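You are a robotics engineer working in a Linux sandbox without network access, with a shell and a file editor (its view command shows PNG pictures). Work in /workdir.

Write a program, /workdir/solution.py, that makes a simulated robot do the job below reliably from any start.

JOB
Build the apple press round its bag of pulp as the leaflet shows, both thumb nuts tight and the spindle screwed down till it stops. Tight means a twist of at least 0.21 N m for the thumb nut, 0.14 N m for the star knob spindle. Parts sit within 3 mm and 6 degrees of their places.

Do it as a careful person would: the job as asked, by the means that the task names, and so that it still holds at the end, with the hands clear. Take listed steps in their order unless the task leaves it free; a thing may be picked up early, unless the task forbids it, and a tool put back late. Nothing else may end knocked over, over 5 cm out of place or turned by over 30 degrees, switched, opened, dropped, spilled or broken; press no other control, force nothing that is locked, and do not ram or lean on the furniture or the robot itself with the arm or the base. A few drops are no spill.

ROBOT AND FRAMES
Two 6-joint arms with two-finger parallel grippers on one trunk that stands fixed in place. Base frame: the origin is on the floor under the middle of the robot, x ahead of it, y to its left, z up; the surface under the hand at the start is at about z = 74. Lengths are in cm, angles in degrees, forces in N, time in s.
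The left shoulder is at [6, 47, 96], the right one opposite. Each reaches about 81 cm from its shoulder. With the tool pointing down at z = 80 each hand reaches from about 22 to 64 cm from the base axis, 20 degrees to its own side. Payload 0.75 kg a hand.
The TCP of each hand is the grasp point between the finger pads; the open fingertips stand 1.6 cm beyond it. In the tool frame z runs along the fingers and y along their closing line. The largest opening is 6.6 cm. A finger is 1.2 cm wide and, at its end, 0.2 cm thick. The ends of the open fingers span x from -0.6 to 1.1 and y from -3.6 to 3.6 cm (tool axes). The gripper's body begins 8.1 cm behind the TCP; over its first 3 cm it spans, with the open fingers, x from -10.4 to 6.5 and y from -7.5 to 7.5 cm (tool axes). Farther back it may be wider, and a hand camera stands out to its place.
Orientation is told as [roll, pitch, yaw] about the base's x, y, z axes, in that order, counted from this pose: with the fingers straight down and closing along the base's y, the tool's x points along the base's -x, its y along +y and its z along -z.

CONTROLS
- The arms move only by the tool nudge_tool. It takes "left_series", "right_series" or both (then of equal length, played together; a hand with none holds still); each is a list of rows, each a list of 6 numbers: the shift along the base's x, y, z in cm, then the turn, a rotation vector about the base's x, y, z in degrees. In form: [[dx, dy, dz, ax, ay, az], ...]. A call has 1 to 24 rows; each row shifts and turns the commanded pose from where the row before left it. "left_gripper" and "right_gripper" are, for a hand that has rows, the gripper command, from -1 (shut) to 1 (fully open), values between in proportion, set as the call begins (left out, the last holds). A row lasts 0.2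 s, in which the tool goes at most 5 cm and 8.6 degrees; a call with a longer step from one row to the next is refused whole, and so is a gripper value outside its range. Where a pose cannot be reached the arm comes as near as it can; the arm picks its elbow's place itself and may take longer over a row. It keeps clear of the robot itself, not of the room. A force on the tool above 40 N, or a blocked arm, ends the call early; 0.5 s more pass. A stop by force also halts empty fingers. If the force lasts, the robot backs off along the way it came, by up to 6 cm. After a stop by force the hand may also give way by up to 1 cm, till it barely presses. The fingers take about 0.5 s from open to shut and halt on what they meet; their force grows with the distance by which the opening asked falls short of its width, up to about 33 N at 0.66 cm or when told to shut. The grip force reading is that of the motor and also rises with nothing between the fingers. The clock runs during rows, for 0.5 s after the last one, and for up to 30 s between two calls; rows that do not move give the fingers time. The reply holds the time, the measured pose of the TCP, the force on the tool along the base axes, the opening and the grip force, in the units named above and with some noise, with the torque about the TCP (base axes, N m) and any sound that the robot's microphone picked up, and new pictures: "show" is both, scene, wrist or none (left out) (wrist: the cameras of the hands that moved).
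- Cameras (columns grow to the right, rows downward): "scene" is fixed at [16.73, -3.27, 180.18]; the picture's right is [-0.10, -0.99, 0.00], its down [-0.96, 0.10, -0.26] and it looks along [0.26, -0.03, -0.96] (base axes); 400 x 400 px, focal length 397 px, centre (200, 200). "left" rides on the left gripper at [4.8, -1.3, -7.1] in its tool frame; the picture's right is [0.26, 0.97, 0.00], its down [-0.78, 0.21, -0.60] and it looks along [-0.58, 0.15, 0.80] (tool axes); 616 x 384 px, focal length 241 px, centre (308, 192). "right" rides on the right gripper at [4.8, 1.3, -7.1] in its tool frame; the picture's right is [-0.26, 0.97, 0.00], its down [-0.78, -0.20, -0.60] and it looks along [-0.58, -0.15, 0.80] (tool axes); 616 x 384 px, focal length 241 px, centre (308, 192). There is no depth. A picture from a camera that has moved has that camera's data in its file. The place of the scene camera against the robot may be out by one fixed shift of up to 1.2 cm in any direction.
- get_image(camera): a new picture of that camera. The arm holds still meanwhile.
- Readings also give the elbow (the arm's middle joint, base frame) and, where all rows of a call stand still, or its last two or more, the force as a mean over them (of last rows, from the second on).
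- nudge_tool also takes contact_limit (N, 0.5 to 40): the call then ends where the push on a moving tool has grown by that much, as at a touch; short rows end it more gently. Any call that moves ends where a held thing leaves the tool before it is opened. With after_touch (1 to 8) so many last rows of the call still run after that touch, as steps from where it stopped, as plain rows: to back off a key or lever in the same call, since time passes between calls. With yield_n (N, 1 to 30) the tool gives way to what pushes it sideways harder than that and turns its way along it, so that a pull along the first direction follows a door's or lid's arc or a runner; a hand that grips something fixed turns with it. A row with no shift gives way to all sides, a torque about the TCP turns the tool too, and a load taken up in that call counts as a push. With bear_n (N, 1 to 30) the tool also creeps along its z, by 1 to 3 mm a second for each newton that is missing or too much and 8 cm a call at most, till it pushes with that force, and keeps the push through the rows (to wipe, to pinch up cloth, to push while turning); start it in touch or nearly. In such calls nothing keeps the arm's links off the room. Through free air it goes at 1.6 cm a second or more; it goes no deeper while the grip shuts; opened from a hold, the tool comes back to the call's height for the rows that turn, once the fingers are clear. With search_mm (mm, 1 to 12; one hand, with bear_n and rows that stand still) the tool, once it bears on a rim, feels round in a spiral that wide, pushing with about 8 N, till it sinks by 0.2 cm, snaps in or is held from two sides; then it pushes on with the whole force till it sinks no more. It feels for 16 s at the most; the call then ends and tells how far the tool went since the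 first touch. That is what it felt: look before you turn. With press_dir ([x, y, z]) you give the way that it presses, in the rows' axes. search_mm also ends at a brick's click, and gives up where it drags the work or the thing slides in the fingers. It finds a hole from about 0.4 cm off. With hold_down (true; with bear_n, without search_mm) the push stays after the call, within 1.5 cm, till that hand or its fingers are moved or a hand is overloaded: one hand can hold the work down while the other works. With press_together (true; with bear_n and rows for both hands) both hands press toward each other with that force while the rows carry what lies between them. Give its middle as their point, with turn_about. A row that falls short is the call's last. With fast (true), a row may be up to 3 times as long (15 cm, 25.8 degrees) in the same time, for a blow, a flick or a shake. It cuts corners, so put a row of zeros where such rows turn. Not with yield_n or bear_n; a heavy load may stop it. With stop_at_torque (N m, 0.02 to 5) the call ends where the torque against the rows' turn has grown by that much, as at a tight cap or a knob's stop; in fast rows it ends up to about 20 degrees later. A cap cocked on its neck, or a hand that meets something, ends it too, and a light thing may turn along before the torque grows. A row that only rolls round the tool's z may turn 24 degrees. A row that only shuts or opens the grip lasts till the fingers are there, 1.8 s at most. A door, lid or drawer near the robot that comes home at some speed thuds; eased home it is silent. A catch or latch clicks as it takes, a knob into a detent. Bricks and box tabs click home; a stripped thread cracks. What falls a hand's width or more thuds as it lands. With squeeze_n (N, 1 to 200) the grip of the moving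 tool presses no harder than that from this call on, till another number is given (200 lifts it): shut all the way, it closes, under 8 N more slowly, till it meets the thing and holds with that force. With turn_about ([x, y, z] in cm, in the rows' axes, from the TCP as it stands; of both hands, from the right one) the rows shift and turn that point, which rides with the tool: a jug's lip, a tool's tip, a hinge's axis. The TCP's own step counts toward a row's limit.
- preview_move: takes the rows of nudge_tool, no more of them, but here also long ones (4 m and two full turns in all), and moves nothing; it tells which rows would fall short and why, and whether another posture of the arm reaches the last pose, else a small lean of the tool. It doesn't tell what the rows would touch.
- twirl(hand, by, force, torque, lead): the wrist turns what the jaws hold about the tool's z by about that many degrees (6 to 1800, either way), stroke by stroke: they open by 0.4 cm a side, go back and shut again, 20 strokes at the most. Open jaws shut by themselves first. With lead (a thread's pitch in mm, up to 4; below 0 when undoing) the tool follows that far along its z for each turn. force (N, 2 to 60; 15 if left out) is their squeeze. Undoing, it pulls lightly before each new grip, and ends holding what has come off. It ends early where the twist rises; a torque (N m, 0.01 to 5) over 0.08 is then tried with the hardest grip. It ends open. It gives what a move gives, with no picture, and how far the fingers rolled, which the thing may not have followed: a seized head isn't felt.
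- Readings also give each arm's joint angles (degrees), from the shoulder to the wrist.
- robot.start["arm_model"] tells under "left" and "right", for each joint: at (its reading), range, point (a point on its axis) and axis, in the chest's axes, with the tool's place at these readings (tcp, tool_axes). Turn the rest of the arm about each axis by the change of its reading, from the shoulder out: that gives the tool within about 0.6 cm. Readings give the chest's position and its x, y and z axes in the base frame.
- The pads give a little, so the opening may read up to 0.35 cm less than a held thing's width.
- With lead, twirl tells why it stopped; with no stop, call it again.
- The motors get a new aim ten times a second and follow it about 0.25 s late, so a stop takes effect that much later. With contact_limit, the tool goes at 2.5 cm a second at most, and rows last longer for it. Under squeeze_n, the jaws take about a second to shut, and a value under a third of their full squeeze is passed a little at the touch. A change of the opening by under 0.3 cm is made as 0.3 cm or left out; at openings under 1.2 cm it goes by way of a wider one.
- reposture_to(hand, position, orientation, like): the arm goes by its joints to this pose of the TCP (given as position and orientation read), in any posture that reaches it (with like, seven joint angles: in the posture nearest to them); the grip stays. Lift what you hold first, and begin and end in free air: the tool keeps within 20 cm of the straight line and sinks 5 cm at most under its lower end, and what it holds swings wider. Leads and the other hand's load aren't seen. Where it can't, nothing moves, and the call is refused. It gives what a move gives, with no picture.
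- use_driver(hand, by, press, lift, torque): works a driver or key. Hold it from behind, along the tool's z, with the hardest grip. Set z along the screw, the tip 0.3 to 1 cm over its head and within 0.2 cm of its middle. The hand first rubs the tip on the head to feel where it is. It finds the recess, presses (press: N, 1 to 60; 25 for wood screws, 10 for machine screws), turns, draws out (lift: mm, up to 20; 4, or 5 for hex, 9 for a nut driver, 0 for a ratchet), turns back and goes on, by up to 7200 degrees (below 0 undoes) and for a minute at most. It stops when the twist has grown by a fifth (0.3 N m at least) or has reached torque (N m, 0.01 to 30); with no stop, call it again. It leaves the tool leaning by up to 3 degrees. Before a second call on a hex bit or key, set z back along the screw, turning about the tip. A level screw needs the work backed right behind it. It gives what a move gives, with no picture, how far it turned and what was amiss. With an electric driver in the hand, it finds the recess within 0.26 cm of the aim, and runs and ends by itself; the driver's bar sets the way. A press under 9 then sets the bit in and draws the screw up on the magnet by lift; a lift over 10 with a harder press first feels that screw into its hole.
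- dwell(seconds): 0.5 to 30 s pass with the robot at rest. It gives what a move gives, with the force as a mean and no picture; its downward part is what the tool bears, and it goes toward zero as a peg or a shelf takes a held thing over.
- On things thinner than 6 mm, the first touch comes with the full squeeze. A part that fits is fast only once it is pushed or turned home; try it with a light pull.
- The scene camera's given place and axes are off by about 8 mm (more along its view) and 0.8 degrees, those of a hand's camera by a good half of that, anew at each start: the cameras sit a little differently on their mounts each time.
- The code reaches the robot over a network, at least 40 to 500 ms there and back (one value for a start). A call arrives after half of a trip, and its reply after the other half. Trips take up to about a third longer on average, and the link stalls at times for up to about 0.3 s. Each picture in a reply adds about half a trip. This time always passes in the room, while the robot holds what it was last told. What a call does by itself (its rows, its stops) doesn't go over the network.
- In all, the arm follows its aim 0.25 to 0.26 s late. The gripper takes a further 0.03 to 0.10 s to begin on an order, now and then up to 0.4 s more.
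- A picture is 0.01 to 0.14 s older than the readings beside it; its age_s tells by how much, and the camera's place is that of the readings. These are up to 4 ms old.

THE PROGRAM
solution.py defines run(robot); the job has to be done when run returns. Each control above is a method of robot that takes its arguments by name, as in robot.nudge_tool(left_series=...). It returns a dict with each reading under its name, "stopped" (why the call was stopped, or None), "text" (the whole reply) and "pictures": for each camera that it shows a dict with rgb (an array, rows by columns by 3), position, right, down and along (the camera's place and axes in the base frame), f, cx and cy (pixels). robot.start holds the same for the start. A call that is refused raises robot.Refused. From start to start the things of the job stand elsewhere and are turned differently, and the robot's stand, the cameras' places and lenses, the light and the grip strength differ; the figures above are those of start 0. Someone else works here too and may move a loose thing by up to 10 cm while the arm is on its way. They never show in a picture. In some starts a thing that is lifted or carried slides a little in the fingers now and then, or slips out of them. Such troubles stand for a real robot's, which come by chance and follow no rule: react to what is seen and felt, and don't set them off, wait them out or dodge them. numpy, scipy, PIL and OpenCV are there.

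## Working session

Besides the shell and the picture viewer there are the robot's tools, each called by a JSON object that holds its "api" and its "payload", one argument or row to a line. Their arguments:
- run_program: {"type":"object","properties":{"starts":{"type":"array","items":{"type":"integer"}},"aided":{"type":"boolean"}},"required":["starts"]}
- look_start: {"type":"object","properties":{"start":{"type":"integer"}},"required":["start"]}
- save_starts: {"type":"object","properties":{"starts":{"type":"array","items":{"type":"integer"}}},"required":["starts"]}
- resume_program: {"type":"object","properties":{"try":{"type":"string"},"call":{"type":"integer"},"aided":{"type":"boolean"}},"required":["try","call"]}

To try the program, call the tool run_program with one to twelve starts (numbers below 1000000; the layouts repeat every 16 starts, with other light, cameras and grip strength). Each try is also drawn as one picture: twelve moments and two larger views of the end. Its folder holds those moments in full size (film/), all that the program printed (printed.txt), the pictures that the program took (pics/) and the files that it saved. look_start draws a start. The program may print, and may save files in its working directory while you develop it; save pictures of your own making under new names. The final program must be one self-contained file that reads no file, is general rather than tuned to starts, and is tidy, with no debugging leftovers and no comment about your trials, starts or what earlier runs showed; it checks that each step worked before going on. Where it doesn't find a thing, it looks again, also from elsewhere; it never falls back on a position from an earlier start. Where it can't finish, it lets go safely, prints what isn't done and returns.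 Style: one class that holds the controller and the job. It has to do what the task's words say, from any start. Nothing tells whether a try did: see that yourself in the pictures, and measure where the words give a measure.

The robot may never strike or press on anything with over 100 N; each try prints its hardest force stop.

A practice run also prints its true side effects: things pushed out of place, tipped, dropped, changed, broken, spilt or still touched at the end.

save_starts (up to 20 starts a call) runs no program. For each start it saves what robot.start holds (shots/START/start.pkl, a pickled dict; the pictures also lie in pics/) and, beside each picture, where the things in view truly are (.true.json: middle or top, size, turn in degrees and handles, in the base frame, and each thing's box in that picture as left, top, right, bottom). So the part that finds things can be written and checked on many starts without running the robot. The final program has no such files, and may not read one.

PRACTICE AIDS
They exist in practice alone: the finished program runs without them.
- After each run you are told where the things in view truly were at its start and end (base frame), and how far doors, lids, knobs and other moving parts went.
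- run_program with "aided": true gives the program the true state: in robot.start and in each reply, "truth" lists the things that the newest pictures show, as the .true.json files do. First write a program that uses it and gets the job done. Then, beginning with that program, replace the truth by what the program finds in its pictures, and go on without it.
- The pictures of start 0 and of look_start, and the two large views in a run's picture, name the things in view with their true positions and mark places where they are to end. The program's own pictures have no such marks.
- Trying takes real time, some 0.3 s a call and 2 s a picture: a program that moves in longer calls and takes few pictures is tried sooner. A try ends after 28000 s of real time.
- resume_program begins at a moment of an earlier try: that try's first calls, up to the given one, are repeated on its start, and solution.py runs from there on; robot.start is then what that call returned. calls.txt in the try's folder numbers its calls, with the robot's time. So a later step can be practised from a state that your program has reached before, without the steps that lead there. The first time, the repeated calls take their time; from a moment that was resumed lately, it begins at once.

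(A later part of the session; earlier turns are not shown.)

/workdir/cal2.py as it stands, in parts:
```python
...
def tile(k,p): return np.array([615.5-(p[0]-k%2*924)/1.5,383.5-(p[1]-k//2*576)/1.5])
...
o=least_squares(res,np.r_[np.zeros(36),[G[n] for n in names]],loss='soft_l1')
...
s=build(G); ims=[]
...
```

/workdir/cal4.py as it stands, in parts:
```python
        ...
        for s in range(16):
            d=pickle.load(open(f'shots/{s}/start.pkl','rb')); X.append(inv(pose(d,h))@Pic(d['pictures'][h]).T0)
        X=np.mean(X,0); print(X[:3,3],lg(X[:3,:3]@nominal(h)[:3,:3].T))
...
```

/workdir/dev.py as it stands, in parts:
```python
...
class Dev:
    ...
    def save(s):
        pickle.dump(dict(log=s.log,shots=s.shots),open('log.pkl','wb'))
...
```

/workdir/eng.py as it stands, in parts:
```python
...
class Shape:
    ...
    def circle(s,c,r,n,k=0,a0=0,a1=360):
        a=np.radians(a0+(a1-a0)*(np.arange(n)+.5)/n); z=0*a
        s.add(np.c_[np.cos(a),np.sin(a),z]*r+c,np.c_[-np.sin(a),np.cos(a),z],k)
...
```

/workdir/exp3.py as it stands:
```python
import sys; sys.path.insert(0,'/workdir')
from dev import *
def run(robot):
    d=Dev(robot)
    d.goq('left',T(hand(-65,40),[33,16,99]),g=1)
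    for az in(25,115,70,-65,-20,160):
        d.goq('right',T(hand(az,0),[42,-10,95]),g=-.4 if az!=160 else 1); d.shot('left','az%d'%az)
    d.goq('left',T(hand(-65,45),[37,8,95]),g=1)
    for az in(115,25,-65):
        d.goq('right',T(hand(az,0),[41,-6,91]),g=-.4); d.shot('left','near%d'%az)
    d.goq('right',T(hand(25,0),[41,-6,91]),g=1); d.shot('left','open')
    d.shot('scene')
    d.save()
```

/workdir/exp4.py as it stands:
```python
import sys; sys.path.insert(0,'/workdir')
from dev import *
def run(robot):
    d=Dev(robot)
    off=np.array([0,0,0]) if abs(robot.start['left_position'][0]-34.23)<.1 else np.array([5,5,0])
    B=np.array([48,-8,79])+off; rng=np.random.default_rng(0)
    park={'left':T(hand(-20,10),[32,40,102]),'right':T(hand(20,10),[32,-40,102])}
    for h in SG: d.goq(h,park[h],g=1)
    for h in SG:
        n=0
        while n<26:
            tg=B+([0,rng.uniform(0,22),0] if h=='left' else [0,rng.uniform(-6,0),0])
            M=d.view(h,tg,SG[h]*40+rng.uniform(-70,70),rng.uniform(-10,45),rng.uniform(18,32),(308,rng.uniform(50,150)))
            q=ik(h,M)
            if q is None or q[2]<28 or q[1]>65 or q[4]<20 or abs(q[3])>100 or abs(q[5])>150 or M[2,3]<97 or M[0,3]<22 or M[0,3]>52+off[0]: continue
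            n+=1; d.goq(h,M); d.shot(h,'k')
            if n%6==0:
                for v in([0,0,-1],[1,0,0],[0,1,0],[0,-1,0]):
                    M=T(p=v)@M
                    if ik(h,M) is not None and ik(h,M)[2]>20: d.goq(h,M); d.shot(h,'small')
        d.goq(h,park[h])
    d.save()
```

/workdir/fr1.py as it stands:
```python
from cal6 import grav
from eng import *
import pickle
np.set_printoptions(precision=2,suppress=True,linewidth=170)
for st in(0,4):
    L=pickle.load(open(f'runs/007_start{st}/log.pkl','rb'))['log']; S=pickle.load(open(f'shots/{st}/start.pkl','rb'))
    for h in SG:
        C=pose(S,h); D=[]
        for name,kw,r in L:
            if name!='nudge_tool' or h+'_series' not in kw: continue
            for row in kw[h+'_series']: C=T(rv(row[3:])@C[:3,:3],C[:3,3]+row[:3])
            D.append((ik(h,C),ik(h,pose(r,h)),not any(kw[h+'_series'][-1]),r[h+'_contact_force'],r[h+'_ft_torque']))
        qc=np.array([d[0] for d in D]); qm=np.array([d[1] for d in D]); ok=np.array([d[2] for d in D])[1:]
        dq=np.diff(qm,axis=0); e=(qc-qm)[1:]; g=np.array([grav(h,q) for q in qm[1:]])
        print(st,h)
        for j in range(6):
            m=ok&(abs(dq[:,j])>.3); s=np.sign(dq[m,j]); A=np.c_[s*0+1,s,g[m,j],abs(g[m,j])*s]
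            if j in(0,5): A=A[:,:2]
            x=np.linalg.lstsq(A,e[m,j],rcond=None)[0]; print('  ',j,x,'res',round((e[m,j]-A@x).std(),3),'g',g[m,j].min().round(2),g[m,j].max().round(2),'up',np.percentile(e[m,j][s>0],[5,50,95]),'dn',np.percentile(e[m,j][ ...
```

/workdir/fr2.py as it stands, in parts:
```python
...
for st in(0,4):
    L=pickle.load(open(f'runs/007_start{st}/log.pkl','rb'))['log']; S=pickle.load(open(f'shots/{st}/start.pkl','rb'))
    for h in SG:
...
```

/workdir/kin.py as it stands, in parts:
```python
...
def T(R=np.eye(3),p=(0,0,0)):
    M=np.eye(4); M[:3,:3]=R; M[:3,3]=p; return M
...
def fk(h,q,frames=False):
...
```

View /workdir/v/m.png

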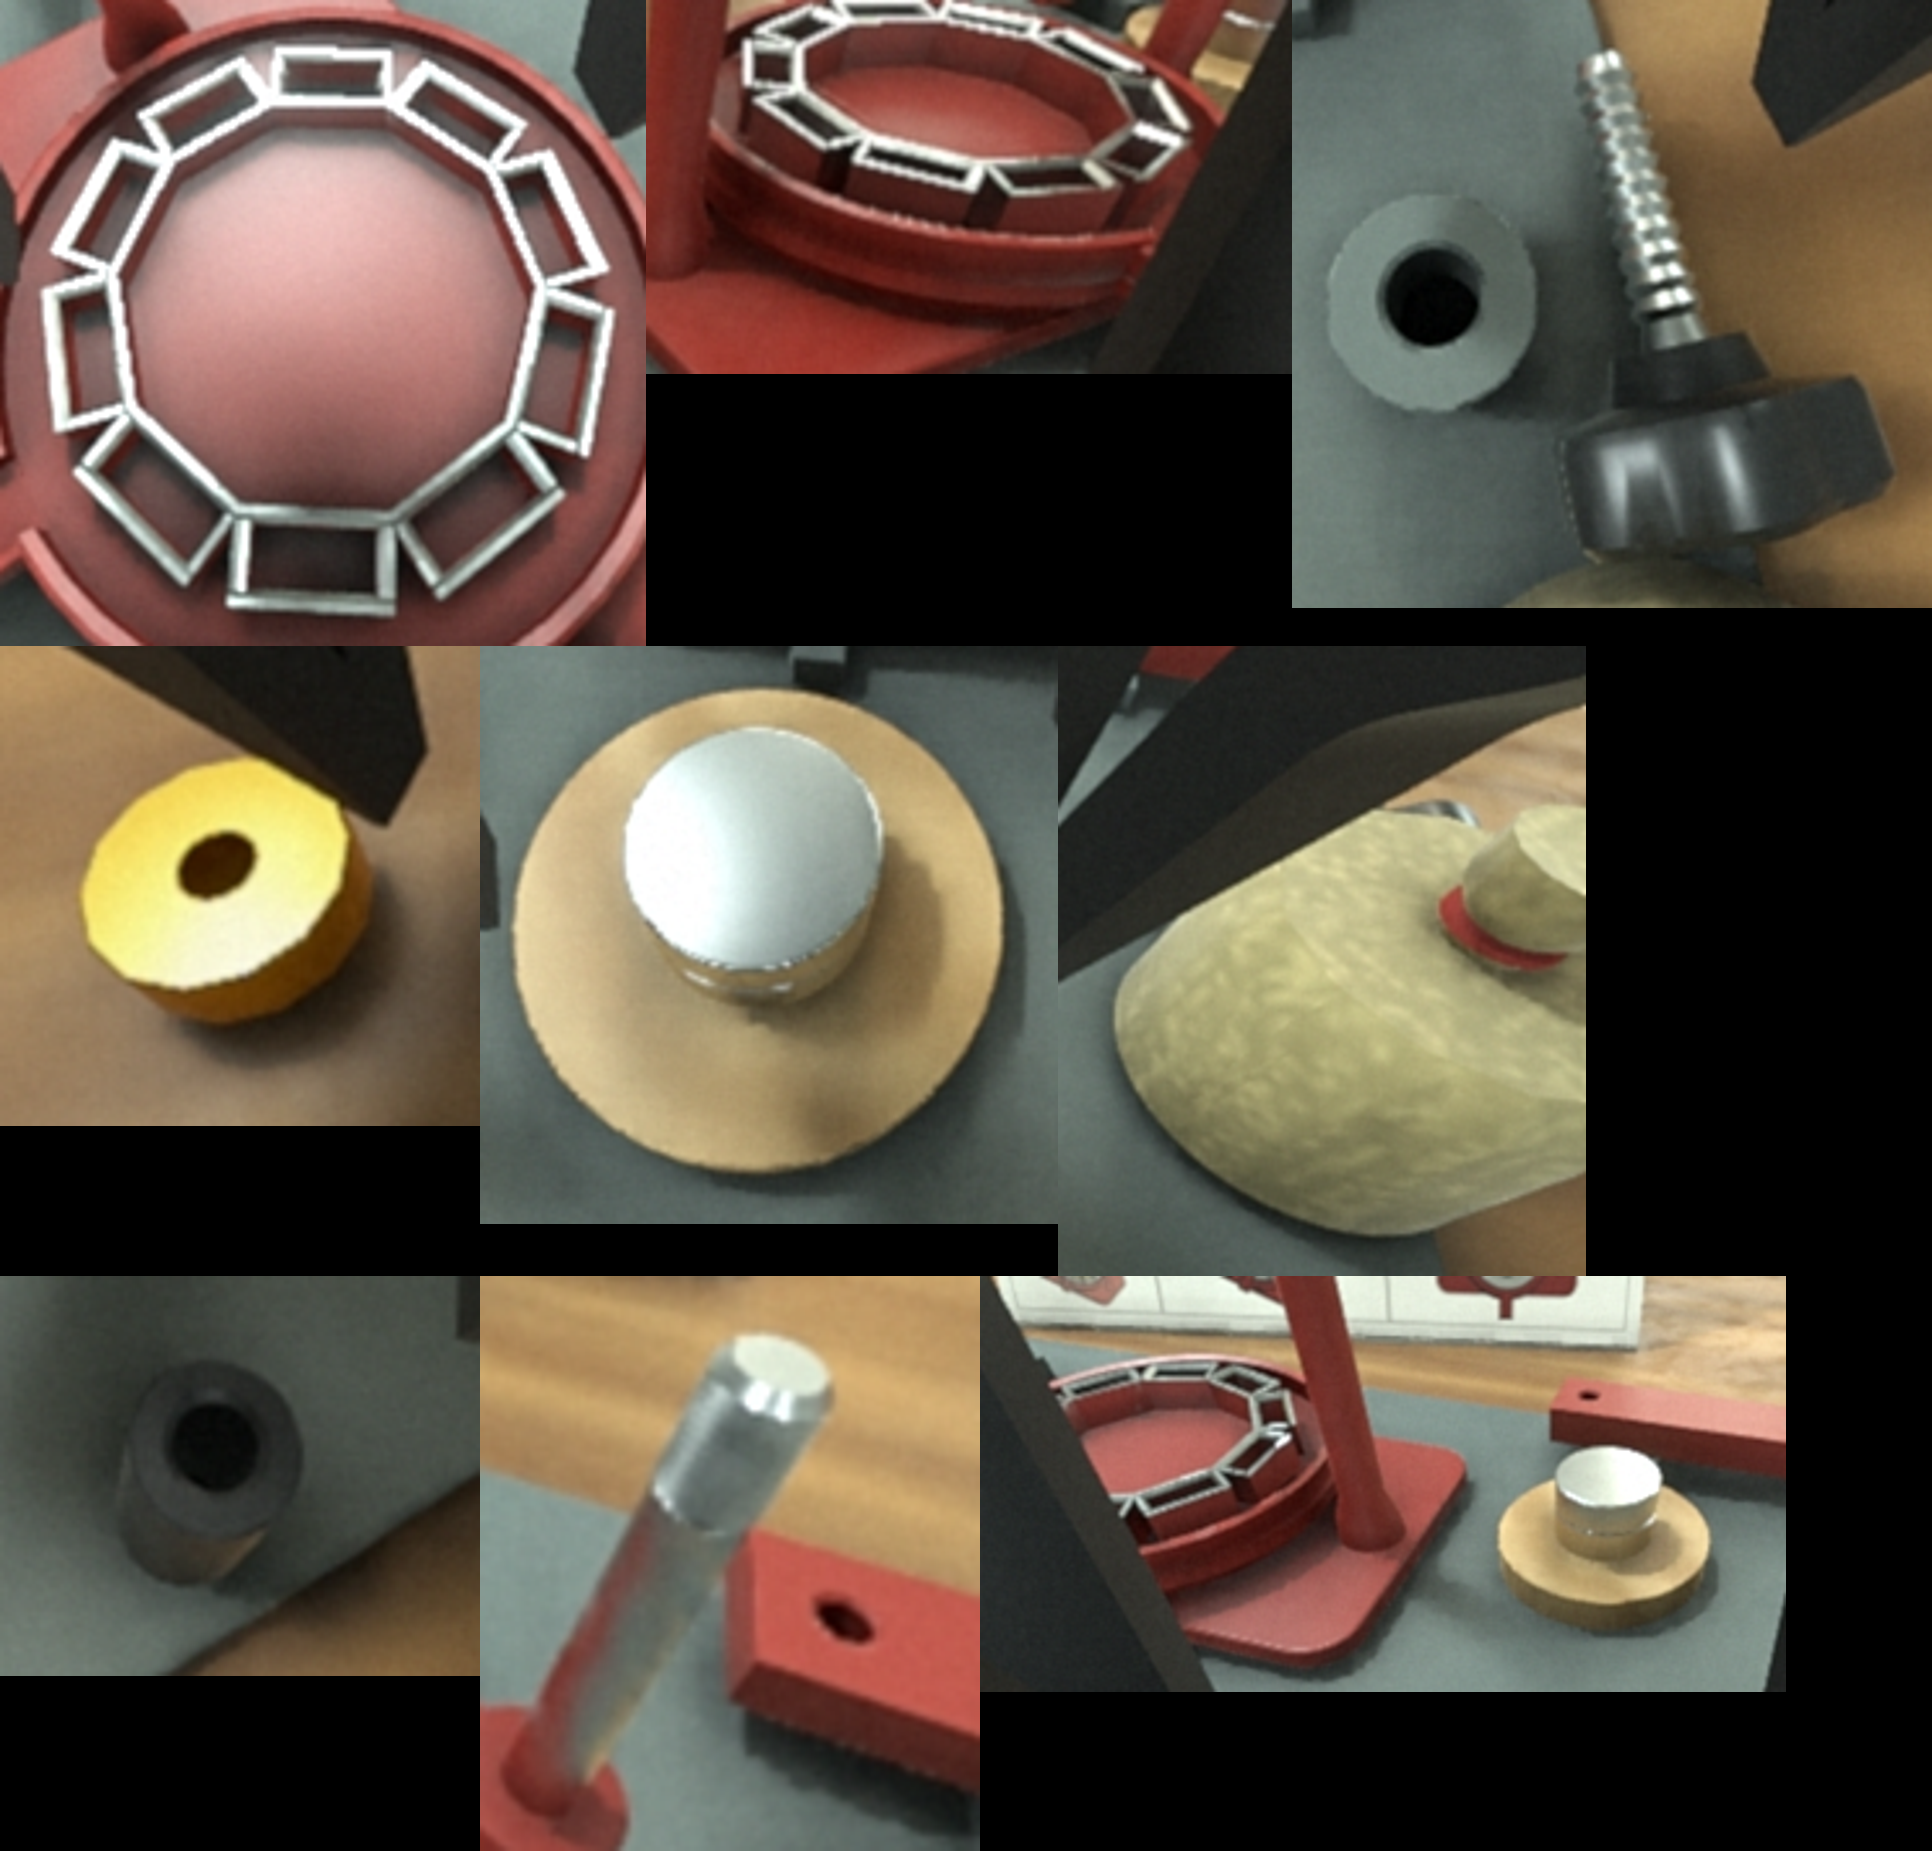

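```bash
mkdir -p /workdir/src /workdir/old && cd /workdir && mv cal1.py cal2.py cal3.py cal4.py exp2.py exp3.py exp4.py t?.py fr1.py fr2.py old/ 2>/dev/null
cat > src/a_geom.py <<'E'
"""Builds the apple press round its bag of pulp.

Lengths are in cm and angles in degrees. Poses are 4 x 4 matrices in the press frame: its origin
is on the table top under the middle of the press, z is up and the spout points along -x.
"""
from types import SimpleNamespace as Rec

import cv2
import numpy as np
from scipy.spatial.distance import cdist
from scipy.spatial.transform import Rotation

X, Y, Z = 0, 1, 2
EYE = np.eye(4)
inv, norm = np.linalg.inv, np.linalg.norm


# ---------------------------------------------------------------- rigid motions

def spin(axis, degrees):
    angle, i, j = np.radians(degrees), (axis + 1) % 3, (axis + 2) % 3
    pose = np.zeros(np.shape(angle) + (4, 4)) + EYE
    pose[..., i, i] = pose[..., j, j] = np.cos(angle)
    pose[..., j, i], pose[..., i, j] = np.sin(angle), -np.sin(angle)
    return pose


def shift(x=0.0, y=0.0, z=0.0):
    pose = np.zeros(np.broadcast(x, y, z).shape + (4, 4)) + EYE
    pose[..., 0, 3], pose[..., 1, 3], pose[..., 2, 3] = x, y, z
    return pose


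def motion(six):
    """The pose with this shift and rotation vector."""
    six = np.array(six, float)
    pose = shift(six[..., 0], six[..., 1], six[..., 2])
    pose[..., :3, :3] = Rotation.from_rotvec(six[..., 3:], degrees=True).as_matrix()
    return pose


def six_of(pose):
    turn = Rotation.from_matrix(pose[..., :3, :3]).as_rotvec(degrees=True)
    return np.concatenate([pose[..., :3, 3], turn], -1)


def step_between(start, end):
    """Shift and rotation vector from one pose to another, along the outer axes."""
    turn = six_of(end @ inv(start))[..., 3:]
    return np.concatenate([end[..., :3, 3] - start[..., :3, 3], turn], -1)


def stepped(pose, six):
    """The pose shifted, and turned about its own origin, along the outer axes."""
    out = motion(six) @ pose
    out[..., :3, 3] = pose[..., :3, 3] + np.asarray(six)[..., :3]
    return out


def moved(pose, points):
    return points @ pose[..., :3, :3].swapaxes(-1, -2) + pose[..., None, :3, 3]


def grid(*axes):
    return np.stack(np.meshgrid(*axes, indexing="ij"), -1).reshape(-1, len(axes)).astype(float)


def span(half, step):
    """Evenly spaced values from -half to half, zero among them."""
    count = int(round(half / step))
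    return np.arange(-count, count + 1) * step


def unit(vectors):
    return vectors / (norm(vectors, axis=-1, keepdims=True) + 1e-12)


def angle_between(a, b):
    return np.degrees(np.arccos(np.clip((unit(a) * unit(b)).sum(-1), -1, 1)))


def pointing(heading, tilt):
    """Tool orientation: the fingers lean from straight down toward `heading`, camera below."""
    return spin(Z, heading) @ spin(Y, 180.0 - np.asarray(tilt))


# ---------------------------------------------------------------- solids
# A shape is a list of solids. The same solids give the edges that the cameras look for, hide
# what lies behind them and keep the arms clear.

def along(a, b, step):
    """Points on the line from a to b, and its direction at each."""
    a, b = np.array(a, float), np.array(b, float)
    count = max(1, int(norm(b - a) / step))
    part = (np.arange(count)[:, None] + 0.5) / count
    return np.hstack([a + (b - a) * part, np.tile(unit(b - a), (count, 1))])


def ring(radius, z, step):
    count = max(10, int(2 * np.pi * radius / step))
    angle = 2 * np.pi * (np.arange(count) + 0.5) / count
    cos, sin = np.cos(angle), np.sin(angle)
    return np.c_[radius * cos, radius * sin, z + 0 * cos, -sin, cos, 0 * cos]


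def wires(lines, step=0.5):
    """Edges without a body."""
    edges = np.vstack([along(a, b, step) for a, b in lines])
    return Rec(kind="wires", pose=EYE, edges=edges)


def slab(z0, low, z1, high=None, step=0.5):
    """A box or wedge with the sections (x0, x1, y0, y1) at z0 and z1. Step 0: no edges."""
    low = np.array(low, float)
    high = low if high is None else np.array(high, float)
    corners = np.array([[s[i], s[j], z] for s, z in ((low, z0), (high, z1))
                        for i, j in ((0, 2), (1, 2), (1, 3), (0, 3))])
    planes = np.zeros((6, 4))
    for k, lean in enumerate((high - low) / (z1 - z0)):
        planes[k, [k // 2, 2, 3]] = np.array([1, -lean, lean * z0 - low[k]]) / np.hypot(1, lean)
    planes[4:, 2:] = [[1, -z0], [1, -z1]]
    planes[::2] *= -1
    pairs = [pair for k in range(4) for pair in
             ((k, (k + 1) % 4), (k + 4, (k + 1) % 4 + 4), (k, k + 4))] if step else []
    edges = [along(corners[a], corners[b], step) for a, b in pairs]
    middle = corners.mean(0)
    return Rec(kind="slab", pose=EYE, planes=planes, corners=corners, middle=middle, step=step,
               size=norm(corners - middle, axis=1).max(),
               edges=np.vstack(edges + [np.zeros((0, 6))]))


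def box(dx, dy, z0, z1, x=0.0, y=0.0, step=0.5):
    return slab(z0, (x - dx / 2, x + dx / 2, y - dy / 2, y + dy / 2), z1, step=step)


def drum(radius, z0, z1, bore=0.0, top=None, ends=(0, 1), step=0.4):
    """A cylinder, tube or cone about z; `ends` tells which of its rims show as edges."""
    radii = (radius, radius if top is None else top)
    rims = [ring(r, (z0, z1)[end], step) for end in ends if step for r in (radii[end], bore) if r]
    corners = grid(*[(-max(radii), max(radii))] * 2, (z0, z1))
    return Rec(kind="drum", pose=EYE, radii=radii, bore=bore, z0=z0, z1=z1, corners=corners,
               middle=corners.mean(0), size=np.hypot(max(radii), (z1 - z0) / 2), step=step,
               edges=np.vstack(rims + [np.zeros((0, 6))]))


def placed(shape, pose):
    return [Rec(**{**vars(solid), "pose": pose @ solid.pose}) for solid in shape]


def skin(shape, step):
    """Points all over the surface of a shape."""
    def spread(length):
        return np.linspace(0, 1, int(np.ceil(length / step)) + 1)

    out = []
    for solid in shape:
        if solid.kind == "slab":
            c = solid.corners
            u, v, w = grid(*[spread(max(norm(c[k] - c[0]), norm(c[6] - c[m])))
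                             for k, m in ((1, 7), (3, 5), (4, 2))]).T[..., None]
            outer = ((u % 1 == 0) | (v % 1 == 0) | (w % 1 == 0))[:, 0]
            low, high = [a + (b - a) * u + (d - a) * v for a, b, _, d in (c[:4], c[4:])]
            out.append(moved(solid.pose, (low + (high - low) * w)[outer]))
        elif solid.kind == "drum":
            for part in spread(solid.z1 - solid.z0):
                outer = np.interp(part, (0, 1), solid.radii)
                inner = solid.bore if part % 1 == 0 else outer
                for radius in inner + (outer - inner) * spread(outer - inner):
                    points = ring(radius, solid.z0 + part * (solid.z1 - solid.z0), step)[:, :3]
                    out.append(moved(solid.pose, points))
    return np.vstack(out)


def distance(shape, points, cap):
    """How far each point is from the shape (negative inside), up to `cap`."""
    out = np.full(len(points), float(cap))
    low, high = points.min(0) - cap, points.max(0) + cap
    columns = points.T.copy()
    for solid in shape:
        if solid.kind == "wires":
            continue
        corners = moved(solid.pose, solid.corners)
        first, last = corners.min(0), corners.max(0)
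        if (first > high).any() or (last < low).any():
            continue
        near = np.flatnonzero((columns[Z] < last[Z] + cap) & (abs(
            columns[Y] - (first[Y] + last[Y]) / 2) < (last[Y] - first[Y]) / 2 + cap))
        near = near[(columns[X, near] > first[X] - cap) & (columns[X, near] < last[X] + cap)]
        if not len(near):
            continue
        local = (points[near] - solid.pose[:3, 3]) @ solid.pose[:3, :3]
        if solid.kind == "slab":
            over = solid.planes[:, :3] @ local.T + solid.planes[:, 3:]
            over = np.maximum(over[::2], over[1::2])
        else:
            radial, z = np.hypot(local[:, 0], local[:, 1]), local[:, 2]
            side = radial - np.interp(z, (solid.z0, solid.z1), solid.radii)
            side = np.maximum(side, solid.bore - radial) if solid.bore else side
            over = np.array([side, np.maximum(solid.z0 - z, z - solid.z1)])
        gap = norm(np.maximum(over, 0), axis=0) + np.minimum(over.max(0), 0)
        out[near] = np.minimum(out[near], gap)
    return out


def hidden(shape, eye, points, shrink=0.04):
    """Which points the shape hides from the eye."""
    out = np.zeros(len(points), bool)
    solids = [solid for solid in shape if solid.kind != "wires"]
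    if not solids or not len(points):
        return out
    rays = points - eye
    middles = np.array([s.pose[:3, :3] @ s.middle + s.pose[:3, 3] for s in solids]) - eye
    sizes = np.array([s.size for s in solids])[:, None]
    ahead = middles @ unit(rays).T
    close = ((middles ** 2).sum(1)[:, None] - ahead ** 2 < sizes ** 2) & (
        ahead - sizes < norm(rays, axis=1))
    for k in np.flatnonzero(close.any(1)):
        solid, which = solids[k], np.flatnonzero(close[k] & ~out)
        start = (eye - solid.pose[:3, 3]) @ solid.pose[:3, :3]
        out[which] = crosses(solid, start, rays[which] @ solid.pose[:3, :3], shrink)
    return out


def crosses(solid, start, rays, shrink):
    """Whether the stretches from `start` to `start + rays` pass through the solid."""
    with np.errstate(all="ignore"):
        if solid.kind == "slab":
            rate = solid.planes[:, :3] @ rays.T
            at = -(solid.planes[:, :3] @ start + solid.planes[:, 3] + shrink)[:, None] / rate
            return np.where(rate < 0, at, 0).max(0) < np.where(rate >= 0, at, 1).min(0).clip(None, 1)

        def within(radius):
            a, b = (rays[:, :2] ** 2).sum(1), rays[:, :2] @ start[:2]
            root = np.sqrt(b * b - a * (start[:2] @ start[:2] - radius ** 2))
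            return (-b - root) / a, (-b + root) / a

        caps = (np.array([[solid.z0 + shrink], [solid.z1 - shrink]]) - start[2]) / rays[:, 2]
        enter, leave = within(min(solid.radii) - shrink)
        enter = np.maximum(enter, caps.min(0)).clip(0, None)
        leave = np.minimum(leave, caps.max(0)).clip(None, 1)
        if not solid.bore:
            return enter < leave
        first, last = within(solid.bore + shrink)
        return (enter < leave) & ~((first < enter) & (leave < last))


def outline(shape, eye):
    """Points and directions of all edges of a shape, with the flanks of round solids."""
    out = []
    for solid in shape:
        edges = [solid.edges]
        if solid.kind == "drum" and solid.step:
            x, y, z = (eye - solid.pose[:3, 3]) @ solid.pose[:3, :3]
            (r0, r1), z0, z1 = solid.radii, solid.z0, solid.z1
            cos = (r0 + (r1 - r0) * (z - z0) / (z1 - z0)) / (np.hypot(x, y) + 1e-9)
            for side in (-1, 1) if abs(cos) < 1 else ():
                angle = np.arctan2(y, x) + side * np.arccos(cos)
                u, v = np.cos(angle), np.sin(angle)
                edges.append(along((r0 * u, r0 * v, z0), (r1 * u, r1 * v, z1), solid.step))
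        edges = np.vstack(edges)
        out.append(np.hstack([moved(solid.pose, edges[:, :3]), edges[:, 3:] @ solid.pose[:3, :3].T]))
    return np.vstack(out)

E
cat > src/b_vision.py <<'E'

# ---------------------------------------------------------------- pictures

def view_of(picture):
    """A picture with its camera's pose (as read, in the base frame)."""
    pose = shift(*picture["position"])
    u, _, v = np.linalg.svd(np.c_[picture["right"], picture["down"], picture["along"]])
    pose[:3, :3] = u @ v
    rgb = np.asarray(picture["rgb"]).astype(np.float32)
    return Rec(rgb=rgb, tone=16 * np.sqrt(cv2.GaussianBlur(rgb, (0, 0), 0.6) + 4), pose=pose,
               f=picture["f"], centre=np.array([picture["cx"], picture["cy"]]) - 0.5,
               robot=[], maps={})


def project(view, points):
    local = (points - view.pose[:3, 3]) @ view.pose[:3, :3]
    return local[..., :2] / local[..., 2:].clip(1e-3, None) * view.f + view.centre


def in_frame(view, pixels, margin=3):
    size = np.array(view.rgb.shape[1::-1])
    return ((pixels > margin) & (pixels < size - 1 - margin)).all(-1)


def sample(image, pixels):
    """The image's values at a 2-D array of pixel places."""
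    return cv2.remap(image, pixels.astype(np.float32), None, cv2.INTER_LINEAR,
                     borderMode=cv2.BORDER_REPLICATE)


def in_sight(view, points, others):
    """Which points the view shows, clear of the other things and of the robot."""
    eye = view.pose[:3, 3]
    seen = in_frame(view, project(view, points))
    seen[seen] = ~hidden(view.robot, eye, points[seen], -0.06)
    seen[seen] = ~hidden(others, eye, points[seen])
    return seen


def seen_edges(view, shape, others):
    edges = outline(shape, view.pose[:3, 3])
    edges = edges[in_sight(view, edges[:, :3], shape + others)]
    return edges[angle_between(edges[:, 3:], edges[:, :3] - view.pose[:3, 3]) % 172 > 8]


def edge_normals(view, edges):
    pixels = project(view, edges[:, :3])
    tangent = unit(project(view, edges[:, :3] + 0.01 * edges[:, 3:]) - pixels)
    return pixels, tangent[:, ::-1] * (-1, 1)


def nearest_edge(view, pixels, normals, reach):
    """Offset (px) along each normal to the likeliest edge in the picture, and its contrast."""
    offsets = span(2.5 * reach + 1.5, 0.5)
    line = pixels[:, None] + offsets[:, None] * normals[:, None]
    aside = 1.2 * normals[:, None, ::-1] * (1, -1)
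    colour = sum(sample(view.tone, line + k * aside) for k in (-1, 0, 1)) / 3
    slope = norm(colour[:, 2:] - colour[:, :-2], axis=2)
    before, here, after = slope[:, :-2], slope[:, 1:-1], slope[:, 2:]
    offsets = offsets[2:-2] + 0.25 * (before - after) / np.minimum(before - 2 * here + after, -1e-6)
    contrast = np.where((here > before) & (here >= after) & (here > 3), here, 0)
    offsets = np.where(contrast > 0, offsets, 0)
    best = (np.sqrt(contrast) * np.exp(-0.35 * (offsets / reach) ** 2)).argmax(1)
    return offsets[np.arange(len(best)), best], contrast[np.arange(len(best)), best]


def align(shape, frame, views, others, doubt, reaches=(3, 2, 1.5, 1, 1)):
    """The small motion that lays the shape's edges on those in the views.

    `doubt` is how far the shape may be off, along and about the axes of `frame`. The result
    also tells the share of edges that were met and how firmly the pictures fix the motion.
    """
    prior = np.diag(1.0 / np.square(doubt))
    six, start, sets = np.zeros(6), EYE, []
    for k, reach in enumerate([*reaches, reaches[-1]]):
        now = frame @ motion(six)
        if k in (0, len(reaches) - 2):
            start = now
            sets = [seen_edges(v, placed(shape, now @ inv(frame)), others) for v in views]
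        carry = now @ inv(start)
        firmness, pull, met = np.zeros((6, 6)), np.zeros(6), [np.zeros(0)]
        for view, edges in zip(views, sets):
            if not len(edges):
                continue
            edges = np.hstack([moved(carry, edges[:, :3]), edges[:, 3:] @ carry[:3, :3].T])
            pixels, normals = edge_normals(view, edges)
            offset, contrast = nearest_edge(view, pixels, normals, reach)
            depth = (edges[:, :3] - view.pose[:3, 3]) @ view.pose[:3, 2]
            inward = -(normals * (pixels - view.centre)).sum(1)
            rate = np.c_[view.f * normals, inward] / depth[:, None] @ view.pose[:3, :3].T
            lever = np.cross(edges[:, :3] - now[:3, 3], rate) * np.pi / 180
            rows = np.hstack([rate @ now[:3, :3], lever @ now[:3, :3]])
            weight = np.clip(contrast / 15, 0, 1) / (1 + (offset / (0.6 * reach)) ** 2) / reach
            firmness += rows.T @ (rows * weight[:, None])
            pull += rows.T @ (weight * offset)
            met.append(np.clip(contrast / 8, 0, 1) * np.exp(-0.5 * (offset / 0.8) ** 2))
        if k < len(reaches):
            six = six_of(motion(six) @ motion(np.linalg.solve(firmness + prior, pull - prior @ six)))
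    met = np.concatenate(met)
    return Rec(change=now @ inv(frame), six=six, firmness=firmness, count=len(met),
               share=met.sum() / (len(met) + 5))


def edge_maps(view, blur):
    """How strong an edge runs near each pixel, for eight directions of its normal."""
    if blur not in view.maps:
        smooth = cv2.GaussianBlur(view.tone, (0, 0), 0.7)
        dx, dy = [cv2.Sobel(smooth, -1, *order, scale=1 / 8) for order in ((1, 0), (0, 1))]
        xx, xy, yy = (dx * dx).sum(2), (dx * dy).sum(2), (dy * dy).sum(2)
        lead, strength = np.arctan2(2 * xy, xx - yy), np.sqrt(xx + yy)
        strength = np.clip((strength - 2) / 8, 0, 1)
        maps = []
        for k in range(8):
            one = strength * np.clip(np.cos(lead - k * np.pi / 4), 0, 1) ** 4
            one = cv2.GaussianBlur(one.astype(np.float32), (0, 0), blur)
            maps.append(np.pad(one - cv2.blur(one, (12 * blur + 1,) * 2), 1))
        view.maps[blur] = np.array(maps, np.float16)
    return view.maps[blur]


def search(shape, poses, shifts, views, others, blur=1, keep=3, most=150):
    """The best few of these poses, each tried with all these shifts, by the edges in the views."""
    found = []
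    for pose in poses:
        score, count = np.zeros(len(shifts)), 20
        for view in views:
            edges = seen_edges(view, placed(shape, pose), others)
            edges = edges[::len(edges) // most + 1]
            normals = edge_normals(view, edges)[1]
            way = np.round(np.arctan2(normals[:, 1], normals[:, 0]) * 8 / np.pi).astype(int) % 8
            maps = edge_maps(view, blur)
            pixels = project(view, edges[:, :3] + shifts[:, None]) + 1.5
            column, row = [pixels[..., k].clip(0, maps.shape[2 - k] - 1).astype(int) for k in (0, 1)]
            score += maps[way, row, column].sum(1, dtype=float)
            count += len(edges)
        for _ in range(2):
            best = score.argmax()
            found.append((score[best] / count, shift(*shifts[best]) @ pose))
            score[norm(shifts - shifts[best], axis=1) < 0.6] = -np.inf
    return [pose for _, pose in sorted(found, key=lambda pair: -pair[0])[:keep]]

E
cat > src/c_arm.py <<'E'

# ---------------------------------------------------------------- the arms

SIDE = {"left": -1, "right": 1}
OTHER = {"left": "right", "right": "left"}
OPEN = 6.6
TIP = np.array([0.25, 0.0, 1.55])
JOINT_LOW = np.array([-40, -70, 24, -160, 12, -166])
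JOINT_HIGH = np.array([110, 66, 160, 160, 120, 166])
FRICTION = np.array([0.23, 0.72, 0.45, 0.15, 0.12, 0.3])
FINGER_CORNERS = np.array([
    [-0.239, -0.018, 1.509], [0.743, 0.0, 1.552], [0.089, 0.193, -0.249], [1.741, 0.618, -3.797],
    [0.942, 0.579, -4.281], [-2.4, 0.588, -4.574], [1.659, 2.112, -2.962], [0.677, 0.196, 1.649],
    [-1.19, 0.534, -3.901]])
FINGER = [slab(-4.2, (-2.3, 1.85, 0.58, 2.6), 1.6, (-0.23, 0.75, 0.0, 0.2), step=0),
          slab(-8.0, (-2.5, 3.3, 0.5, 2.6), -5.0, step=0),
          slab(-5.0, (-2.55, 3.0, 0.6, 2.6), -3.9, (-2.2, 1.8, 0.6, 2.5), step=0)]
PALM = [slab(-11.0, (-3.7, 3.3, -7.5, 7.5), -7.6, step=0),
        slab(-14.3, (-11.2, -3.7, -2.2, 2.2), -9.3, step=0),
        slab(-15.0, (-3.7, 2.5, -2.4, 2.4), -11.0, step=0)]
LINK_RADIUS = 4.2


def shoulder(hand):
    return shift(6, -47 * SIDE[hand], 96)


def chain(hand, joints):
    """Poses of the elbow and the tool, from the shoulder, at these six joint readings."""
    q, side = np.moveaxis(np.asarray(joints, float), -1, 0), SIDE[hand]
    elbow = spin(Z, side * q[0]) @ spin(Y, q[1]) @ shift(6, 0, 30) @ spin(Y, q[2] - 90)
    wrist = elbow @ shift(30) @ spin(X, side * q[3]) @ spin(Y, q[4]) @ spin(X, side * q[5])
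    return elbow, wrist @ shift(20) @ spin(Y, 90)


def unchain(hand, tool):
    """The joint readings for tool poses given from the shoulder; NaN where out of reach."""
    wrist, upper, bend = tool[..., :3, 3] - 20 * tool[..., :3, 2], np.hypot(30, 6), np.arctan2(6, 30)
    with np.errstate(invalid="ignore"):
        knee = np.arccos(((wrist ** 2).sum(-1) - upper ** 2 - 900) / (60 * upper))
    rise = np.arctan2(np.hypot(wrist[..., 0], wrist[..., 1]), wrist[..., 2])
    q0, q1, q2 = np.degrees([np.arctan2(wrist[..., 1], wrist[..., 0]), rise - bend - np.arctan2(
        30 * np.sin(knee), upper + 30 * np.cos(knee)), knee + bend])
    w = spin(Y, 90 - q1 - q2) @ spin(Z, -q0) @ tool @ spin(Y, -90)
    q3, q4, q5 = np.degrees([np.arctan2(w[..., 1, 0], -w[..., 2, 0]),
                             np.arccos(w[..., 0, 0].clip(-1, 1)),
                             np.arctan2(w[..., 0, 1], w[..., 0, 2])])
    side = SIDE[hand]
    return np.stack([side * q0, q1, q2, side * q3, q4, side * q5], -1)


def slack(joints):
    """How many degrees the joints stay inside their working range (-99: out of reach)."""
    room = np.minimum(joints - JOINT_LOW, JOINT_HIGH - joints).min(-1)
    return np.nan_to_num(room, nan=-99.0)


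def sag(joints):
    """Command minus reading, in the middle of each joint's friction band."""
    lean = np.radians(np.asarray(joints)[..., 1:2] + 10)
    return (-0.75 - 1.05 * np.sin(lean)) * np.eye(6)[1] + (0, 0, -0.35, 0, 0, 0)


def camera_mount(hand):
    side = SIDE[hand]
    return shift(4.8, 1.265 * side, -7.08) @ spin(Z, 14.8 * side) @ spin(Y, -36.64) @ spin(Z, 90)


def mirrored(shape, width):
    """Both fingers at this opening, from the shape of one."""
    one = placed(shape, shift(y=width / 2))
    return one + placed(one, np.diag([1.0, -1, 1, 1]))


def finger_edges(width):
    pairs = (0, 1), (0, 5), (7, 6), (1, 3), (2, 4), (2, 8)
    return mirrored([wires([FINGER_CORNERS[list(pair)] for pair in pairs], 0.25)], width)


def camera_body(hand):
    return [box(2.3, 2.2, -9.6, -7.0, 5.45, 1.3 * SIDE[hand], step=0)]


def link(start, end):
    """A stretch of the arm between two points."""
    pose, way = shift(*start), unit(end - start)
    across = unit(np.cross(way, (0.3, 0.5, 0.8)))
    pose[:3, :3] = np.c_[across, np.cross(way, across), way]
    return placed([drum(LINK_RADIUS, -1.5, norm(end - start) + 1.5, step=0)], pose)

E
cat > src/d_kit.py <<'E'

# ---------------------------------------------------------------- the kit

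TABLE_HEIGHT = 74.0
BOARD_TOP = 0.85
BOARD = (-18.0, 14.0, -39.0, 39.0)
TABLE = (-22.0, 60.0, -80.0, 75.0)
POST_Y, POST_SHOULDER, ROD_TOP = 9.8, 11.68, 18.5
SOCKET_RIM, SOCKET_FLOOR = 4.7, 3.3
SOCKETS = [spin(Z, 90 + 36 * k) @ shift(5.3) for k in range(10)]
HOLDERS = [shift(x, y) for x in (-8.5, 0, 8.5) for y in (34, 28.2, 22.4, 16.6) if x >= 0 or y > 25]
HOLDER_RIM = 2.27
CUP = shift(2.5, -34)

STAVE = [box(0.98, 2.37, 0, 8.5)]


def fixtures():
    """The table, the parts board with its holders, and the base of the press."""
    x0, x1, y0, y1 = BOARD
    rim = [(x0, y0, BOARD_TOP), (x1, y0, BOARD_TOP), (x1, y1, BOARD_TOP), (x0, y1, BOARD_TOP)]
    shape = [slab(-4, TABLE, 0, step=0), slab(-1, BOARD, BOARD_TOP, step=0),
             wires(zip(rim, rim[1:] + rim[:1]), 1.5),
             box(14.4, 23.5, 0, 2.0, step=0), box(4, 2.2, 3.0, 4.4, x=-8, step=0),
             drum(7.47, 1.5, 3.3, step=0), drum(7.47, 3.3, 4.37, bore=7.15, step=0),
             Rec(kind="wires", pose=EYE, edges=ring(7.47, 4.37, 0.7))]
    for side in (-1, 1):
        shape.append(wires([((-5.2, 11.77 * side, 2.0), (5.2, 11.77 * side, 2.0)),
                            ((7.2 * side, -9.7, 2.0), (7.2 * side, 9.7, 2.0))], 0.8))
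        post = [drum(1.3, 2.0, 4.0, top=0.9, step=0), drum(0.885, 4.0, POST_SHOULDER, ends=[1]),
                drum(0.378, POST_SHOULDER, ROD_TOP - 0.1, ends=[])]
        shape += placed(post, shift(y=POST_Y * side))
    for socket in SOCKETS:
        shape += placed([box(1.6, 3.0, 3.0, SOCKET_RIM, step=0)], socket)
    for holder in HOLDERS:
        shape += placed([box(1.72, 3.17, BOARD_TOP, HOLDER_RIM, step=0.8)], holder)
    return shape

E
cat > build.sh <<'E'
#!/bin/bash
cd /workdir && cat src/[a-z]_*.py > press.py
E
chmod +x build.sh; ./build.sh
cat > viz.py <<'E'
import numpy as np, cv2, pickle
from PIL import Image
from press import *
np.set_printoptions(precision=2,suppress=True,linewidth=190)
def draw(view,shape=None,others=[],sc=2,crop=None,pts=None,text=''):
    im=cv2.resize(view.rgb.clip(0,255).astype(np.uint8),None,fx=sc,fy=sc,interpolation=cv2.INTER_CUBIC)
    def dot(p,col):
        if np.all(np.abs(p)<3000): cv2.circle(im,(int(((p[0]+.5)*sc-.5)*16),int(((p[1]+.5)*sc-.5)*16)),16,col,-1,cv2.LINE_AA,4)
    if shape:
        e=seen_edges(view,shape,others)
        if len(e):
            uv,n=edge_normals(view,e); o,c=nearest_edge(view,uv,n,1)
            for p,a,b in zip(uv,o,c): dot(p,(0,255,0) if b>0 and abs(a)<.9 else (0,80,255))
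    if pts is not None:
        for p in project(view,np.array(pts,float)): dot(p,(255,0,255))
    if crop is not None:
        c=project(view,np.array(crop[0],float)[None])[0]*sc; r=int(crop[1])
        im=cv2.warpAffine(im,np.float32([[1,0,r-int(c[0])],[0,1,r-int(c[1])]]),(2*r,2*r))
    if view.rgb.shape[1]>400: im=im[::-1,::-1]
    im=np.ascontiguousarray(im)
    if text: cv2.putText(im,text,(3,14),0,.5,(255,255,0),1,cv2.LINE_AA)
    return im
def sheet(ims,cols,out='/workdir/v/m.png'):
    w=max(i.shape[1] for i in ims);h=max(i.shape[0] for i in ims)
    M=np.zeros((h*((len(ims)+cols-1)//cols),w*cols,3),np.uint8)
    for k,i in enumerate(ims): M[k//cols*h:k//cols*h+i.shape[0],k%cols*w:k%cols*w+i.shape[1]]=i
    Image.fromarray(M).save(out)
OFF={**{k:(0,0) for k in(0,3,7,8,15)},1:(0,10),6:(0,10),**{k:(5,0) for k in(2,5,12,13)},**{k:(5,5) for k in(4,10,11,14)},9:(-5,-5)}
def origin(start): o=OFF[start%16]; return shift(48+o[0],-8+o[1],74)
E
cat > t1.py <<'E'
from viz import *
import kin,time
q=np.array([40,20,70,30,60,-50.])
for h in SIDE: print(abs(shoulder(h)@chain(h,q)[1]-kin.fk(h,q)).max(), unchain(h,chain(h,np.array([q,q]))[1]))
W=fixtures()+[s for H in HOLDERS for s in placed(STAVE,H@shift(z=BOARD_TOP))]
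ims=[]
for st in range(16):
    d=pickle.load(open(f'shots/{st}/start.pkl','rb')); v=view_of(d['pictures']['scene']); t=time.time()
    P=search(W,[shift(48,-5,74)@spin(Z,a) for a in span(12,2)],grid(span(16,.4),span(20,.4),[0]),[v],[],blur=2,keep=4,most=300)
    F=[align(placed(W,p),p,[v],[],(2,2,2,2,2,2)) for p in P]; k=np.argmax([f.share for f in F]); M=F[k].change@P[k]
    print(st,six_of(inv(origin(st))@M),np.array([f.share for f in F]),round(time.time()-t,1))
E
python t1.py
```

```text
1.4210854715202004e-14 [[ 40.  20.  70.  30.  60. -50.]
 [ 40.  20.  70.  30.  60. -50.]]
1.4210854715202004e-14 [[ 40.  20.  70.  30.  60. -50.]
 [ 40.  20.  70.  30.  60. -50.]]
0 [-0.73 -3.07  0.46 -0.67  0.62 -0.17] [0.79 0.76 0.77 0.79] 1.6
1 [ 0.36 -1.54 -0.1  -0.34  0.28 -0.54] [0.76 0.71 0.68 0.74] 1.4
2 [ 0.48 -0.57  0.34 -0.1   0.13 -0.64] [0.79 0.79 0.53 0.52] 1.3
3 [ 2.17  0.65 -1.4   0.05  0.26  0.63] [0.74 0.74 0.73 0.63] 1.5
4 [-1.03 -1.56 -1.09 -0.48 -0.41 -0.1 ] [0.76 0.67 0.76 0.67] 1.4
5 [-0.4   2.96 -0.88  1.18  0.42  0.08] [0.79 0.78 0.78 0.68] 1.4
6 [ 1.51 -1.99 -0.34  0.16  0.4  -0.84] [0.7  0.77 0.78 0.74] 1.2
7 [-1.32  0.92 -0.25  0.79  0.52  0.31] [0.69 0.68 0.54 0.58] 1.4
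8 [-0.01  1.53  0.06  0.06 -0.16  0.18] [0.73 0.64 0.66 0.74] 1.4
9 [-1.24 -3.28 -0.47 -1.33  0.24  0.97] [0.77 0.77 0.67 0.74] 1.5
10 [ 0.07 -1.26 -1.13 -0.39  0.22 -0.54] [0.82 0.82 0.82 0.82] 1.4
11 [ 0.84 -0.6   0.29 -0.36 -0.04  0.02] [0.85 0.84 0.79 0.81] 1.3
12 [ 0.32 -1.19 -1.72 -0.31  0.46  0.24] [0.78 0.78 0.7  0.66] 1.5
13 [ 1.99 -0.76  1.02 -0.55 -0.84  0.69] [0.81 0.82 0.79 0.68] 1.4
14 [-0.35 -1.45 -2.56 -0.18  0.42  0.02] [0.8  0.76 0.72 0.63] 1.4
15 [-0.71  0.41 -0.76 -0.27  0.49 -0.37] [0.77 0.79 0.67 0.79] 1.6
```

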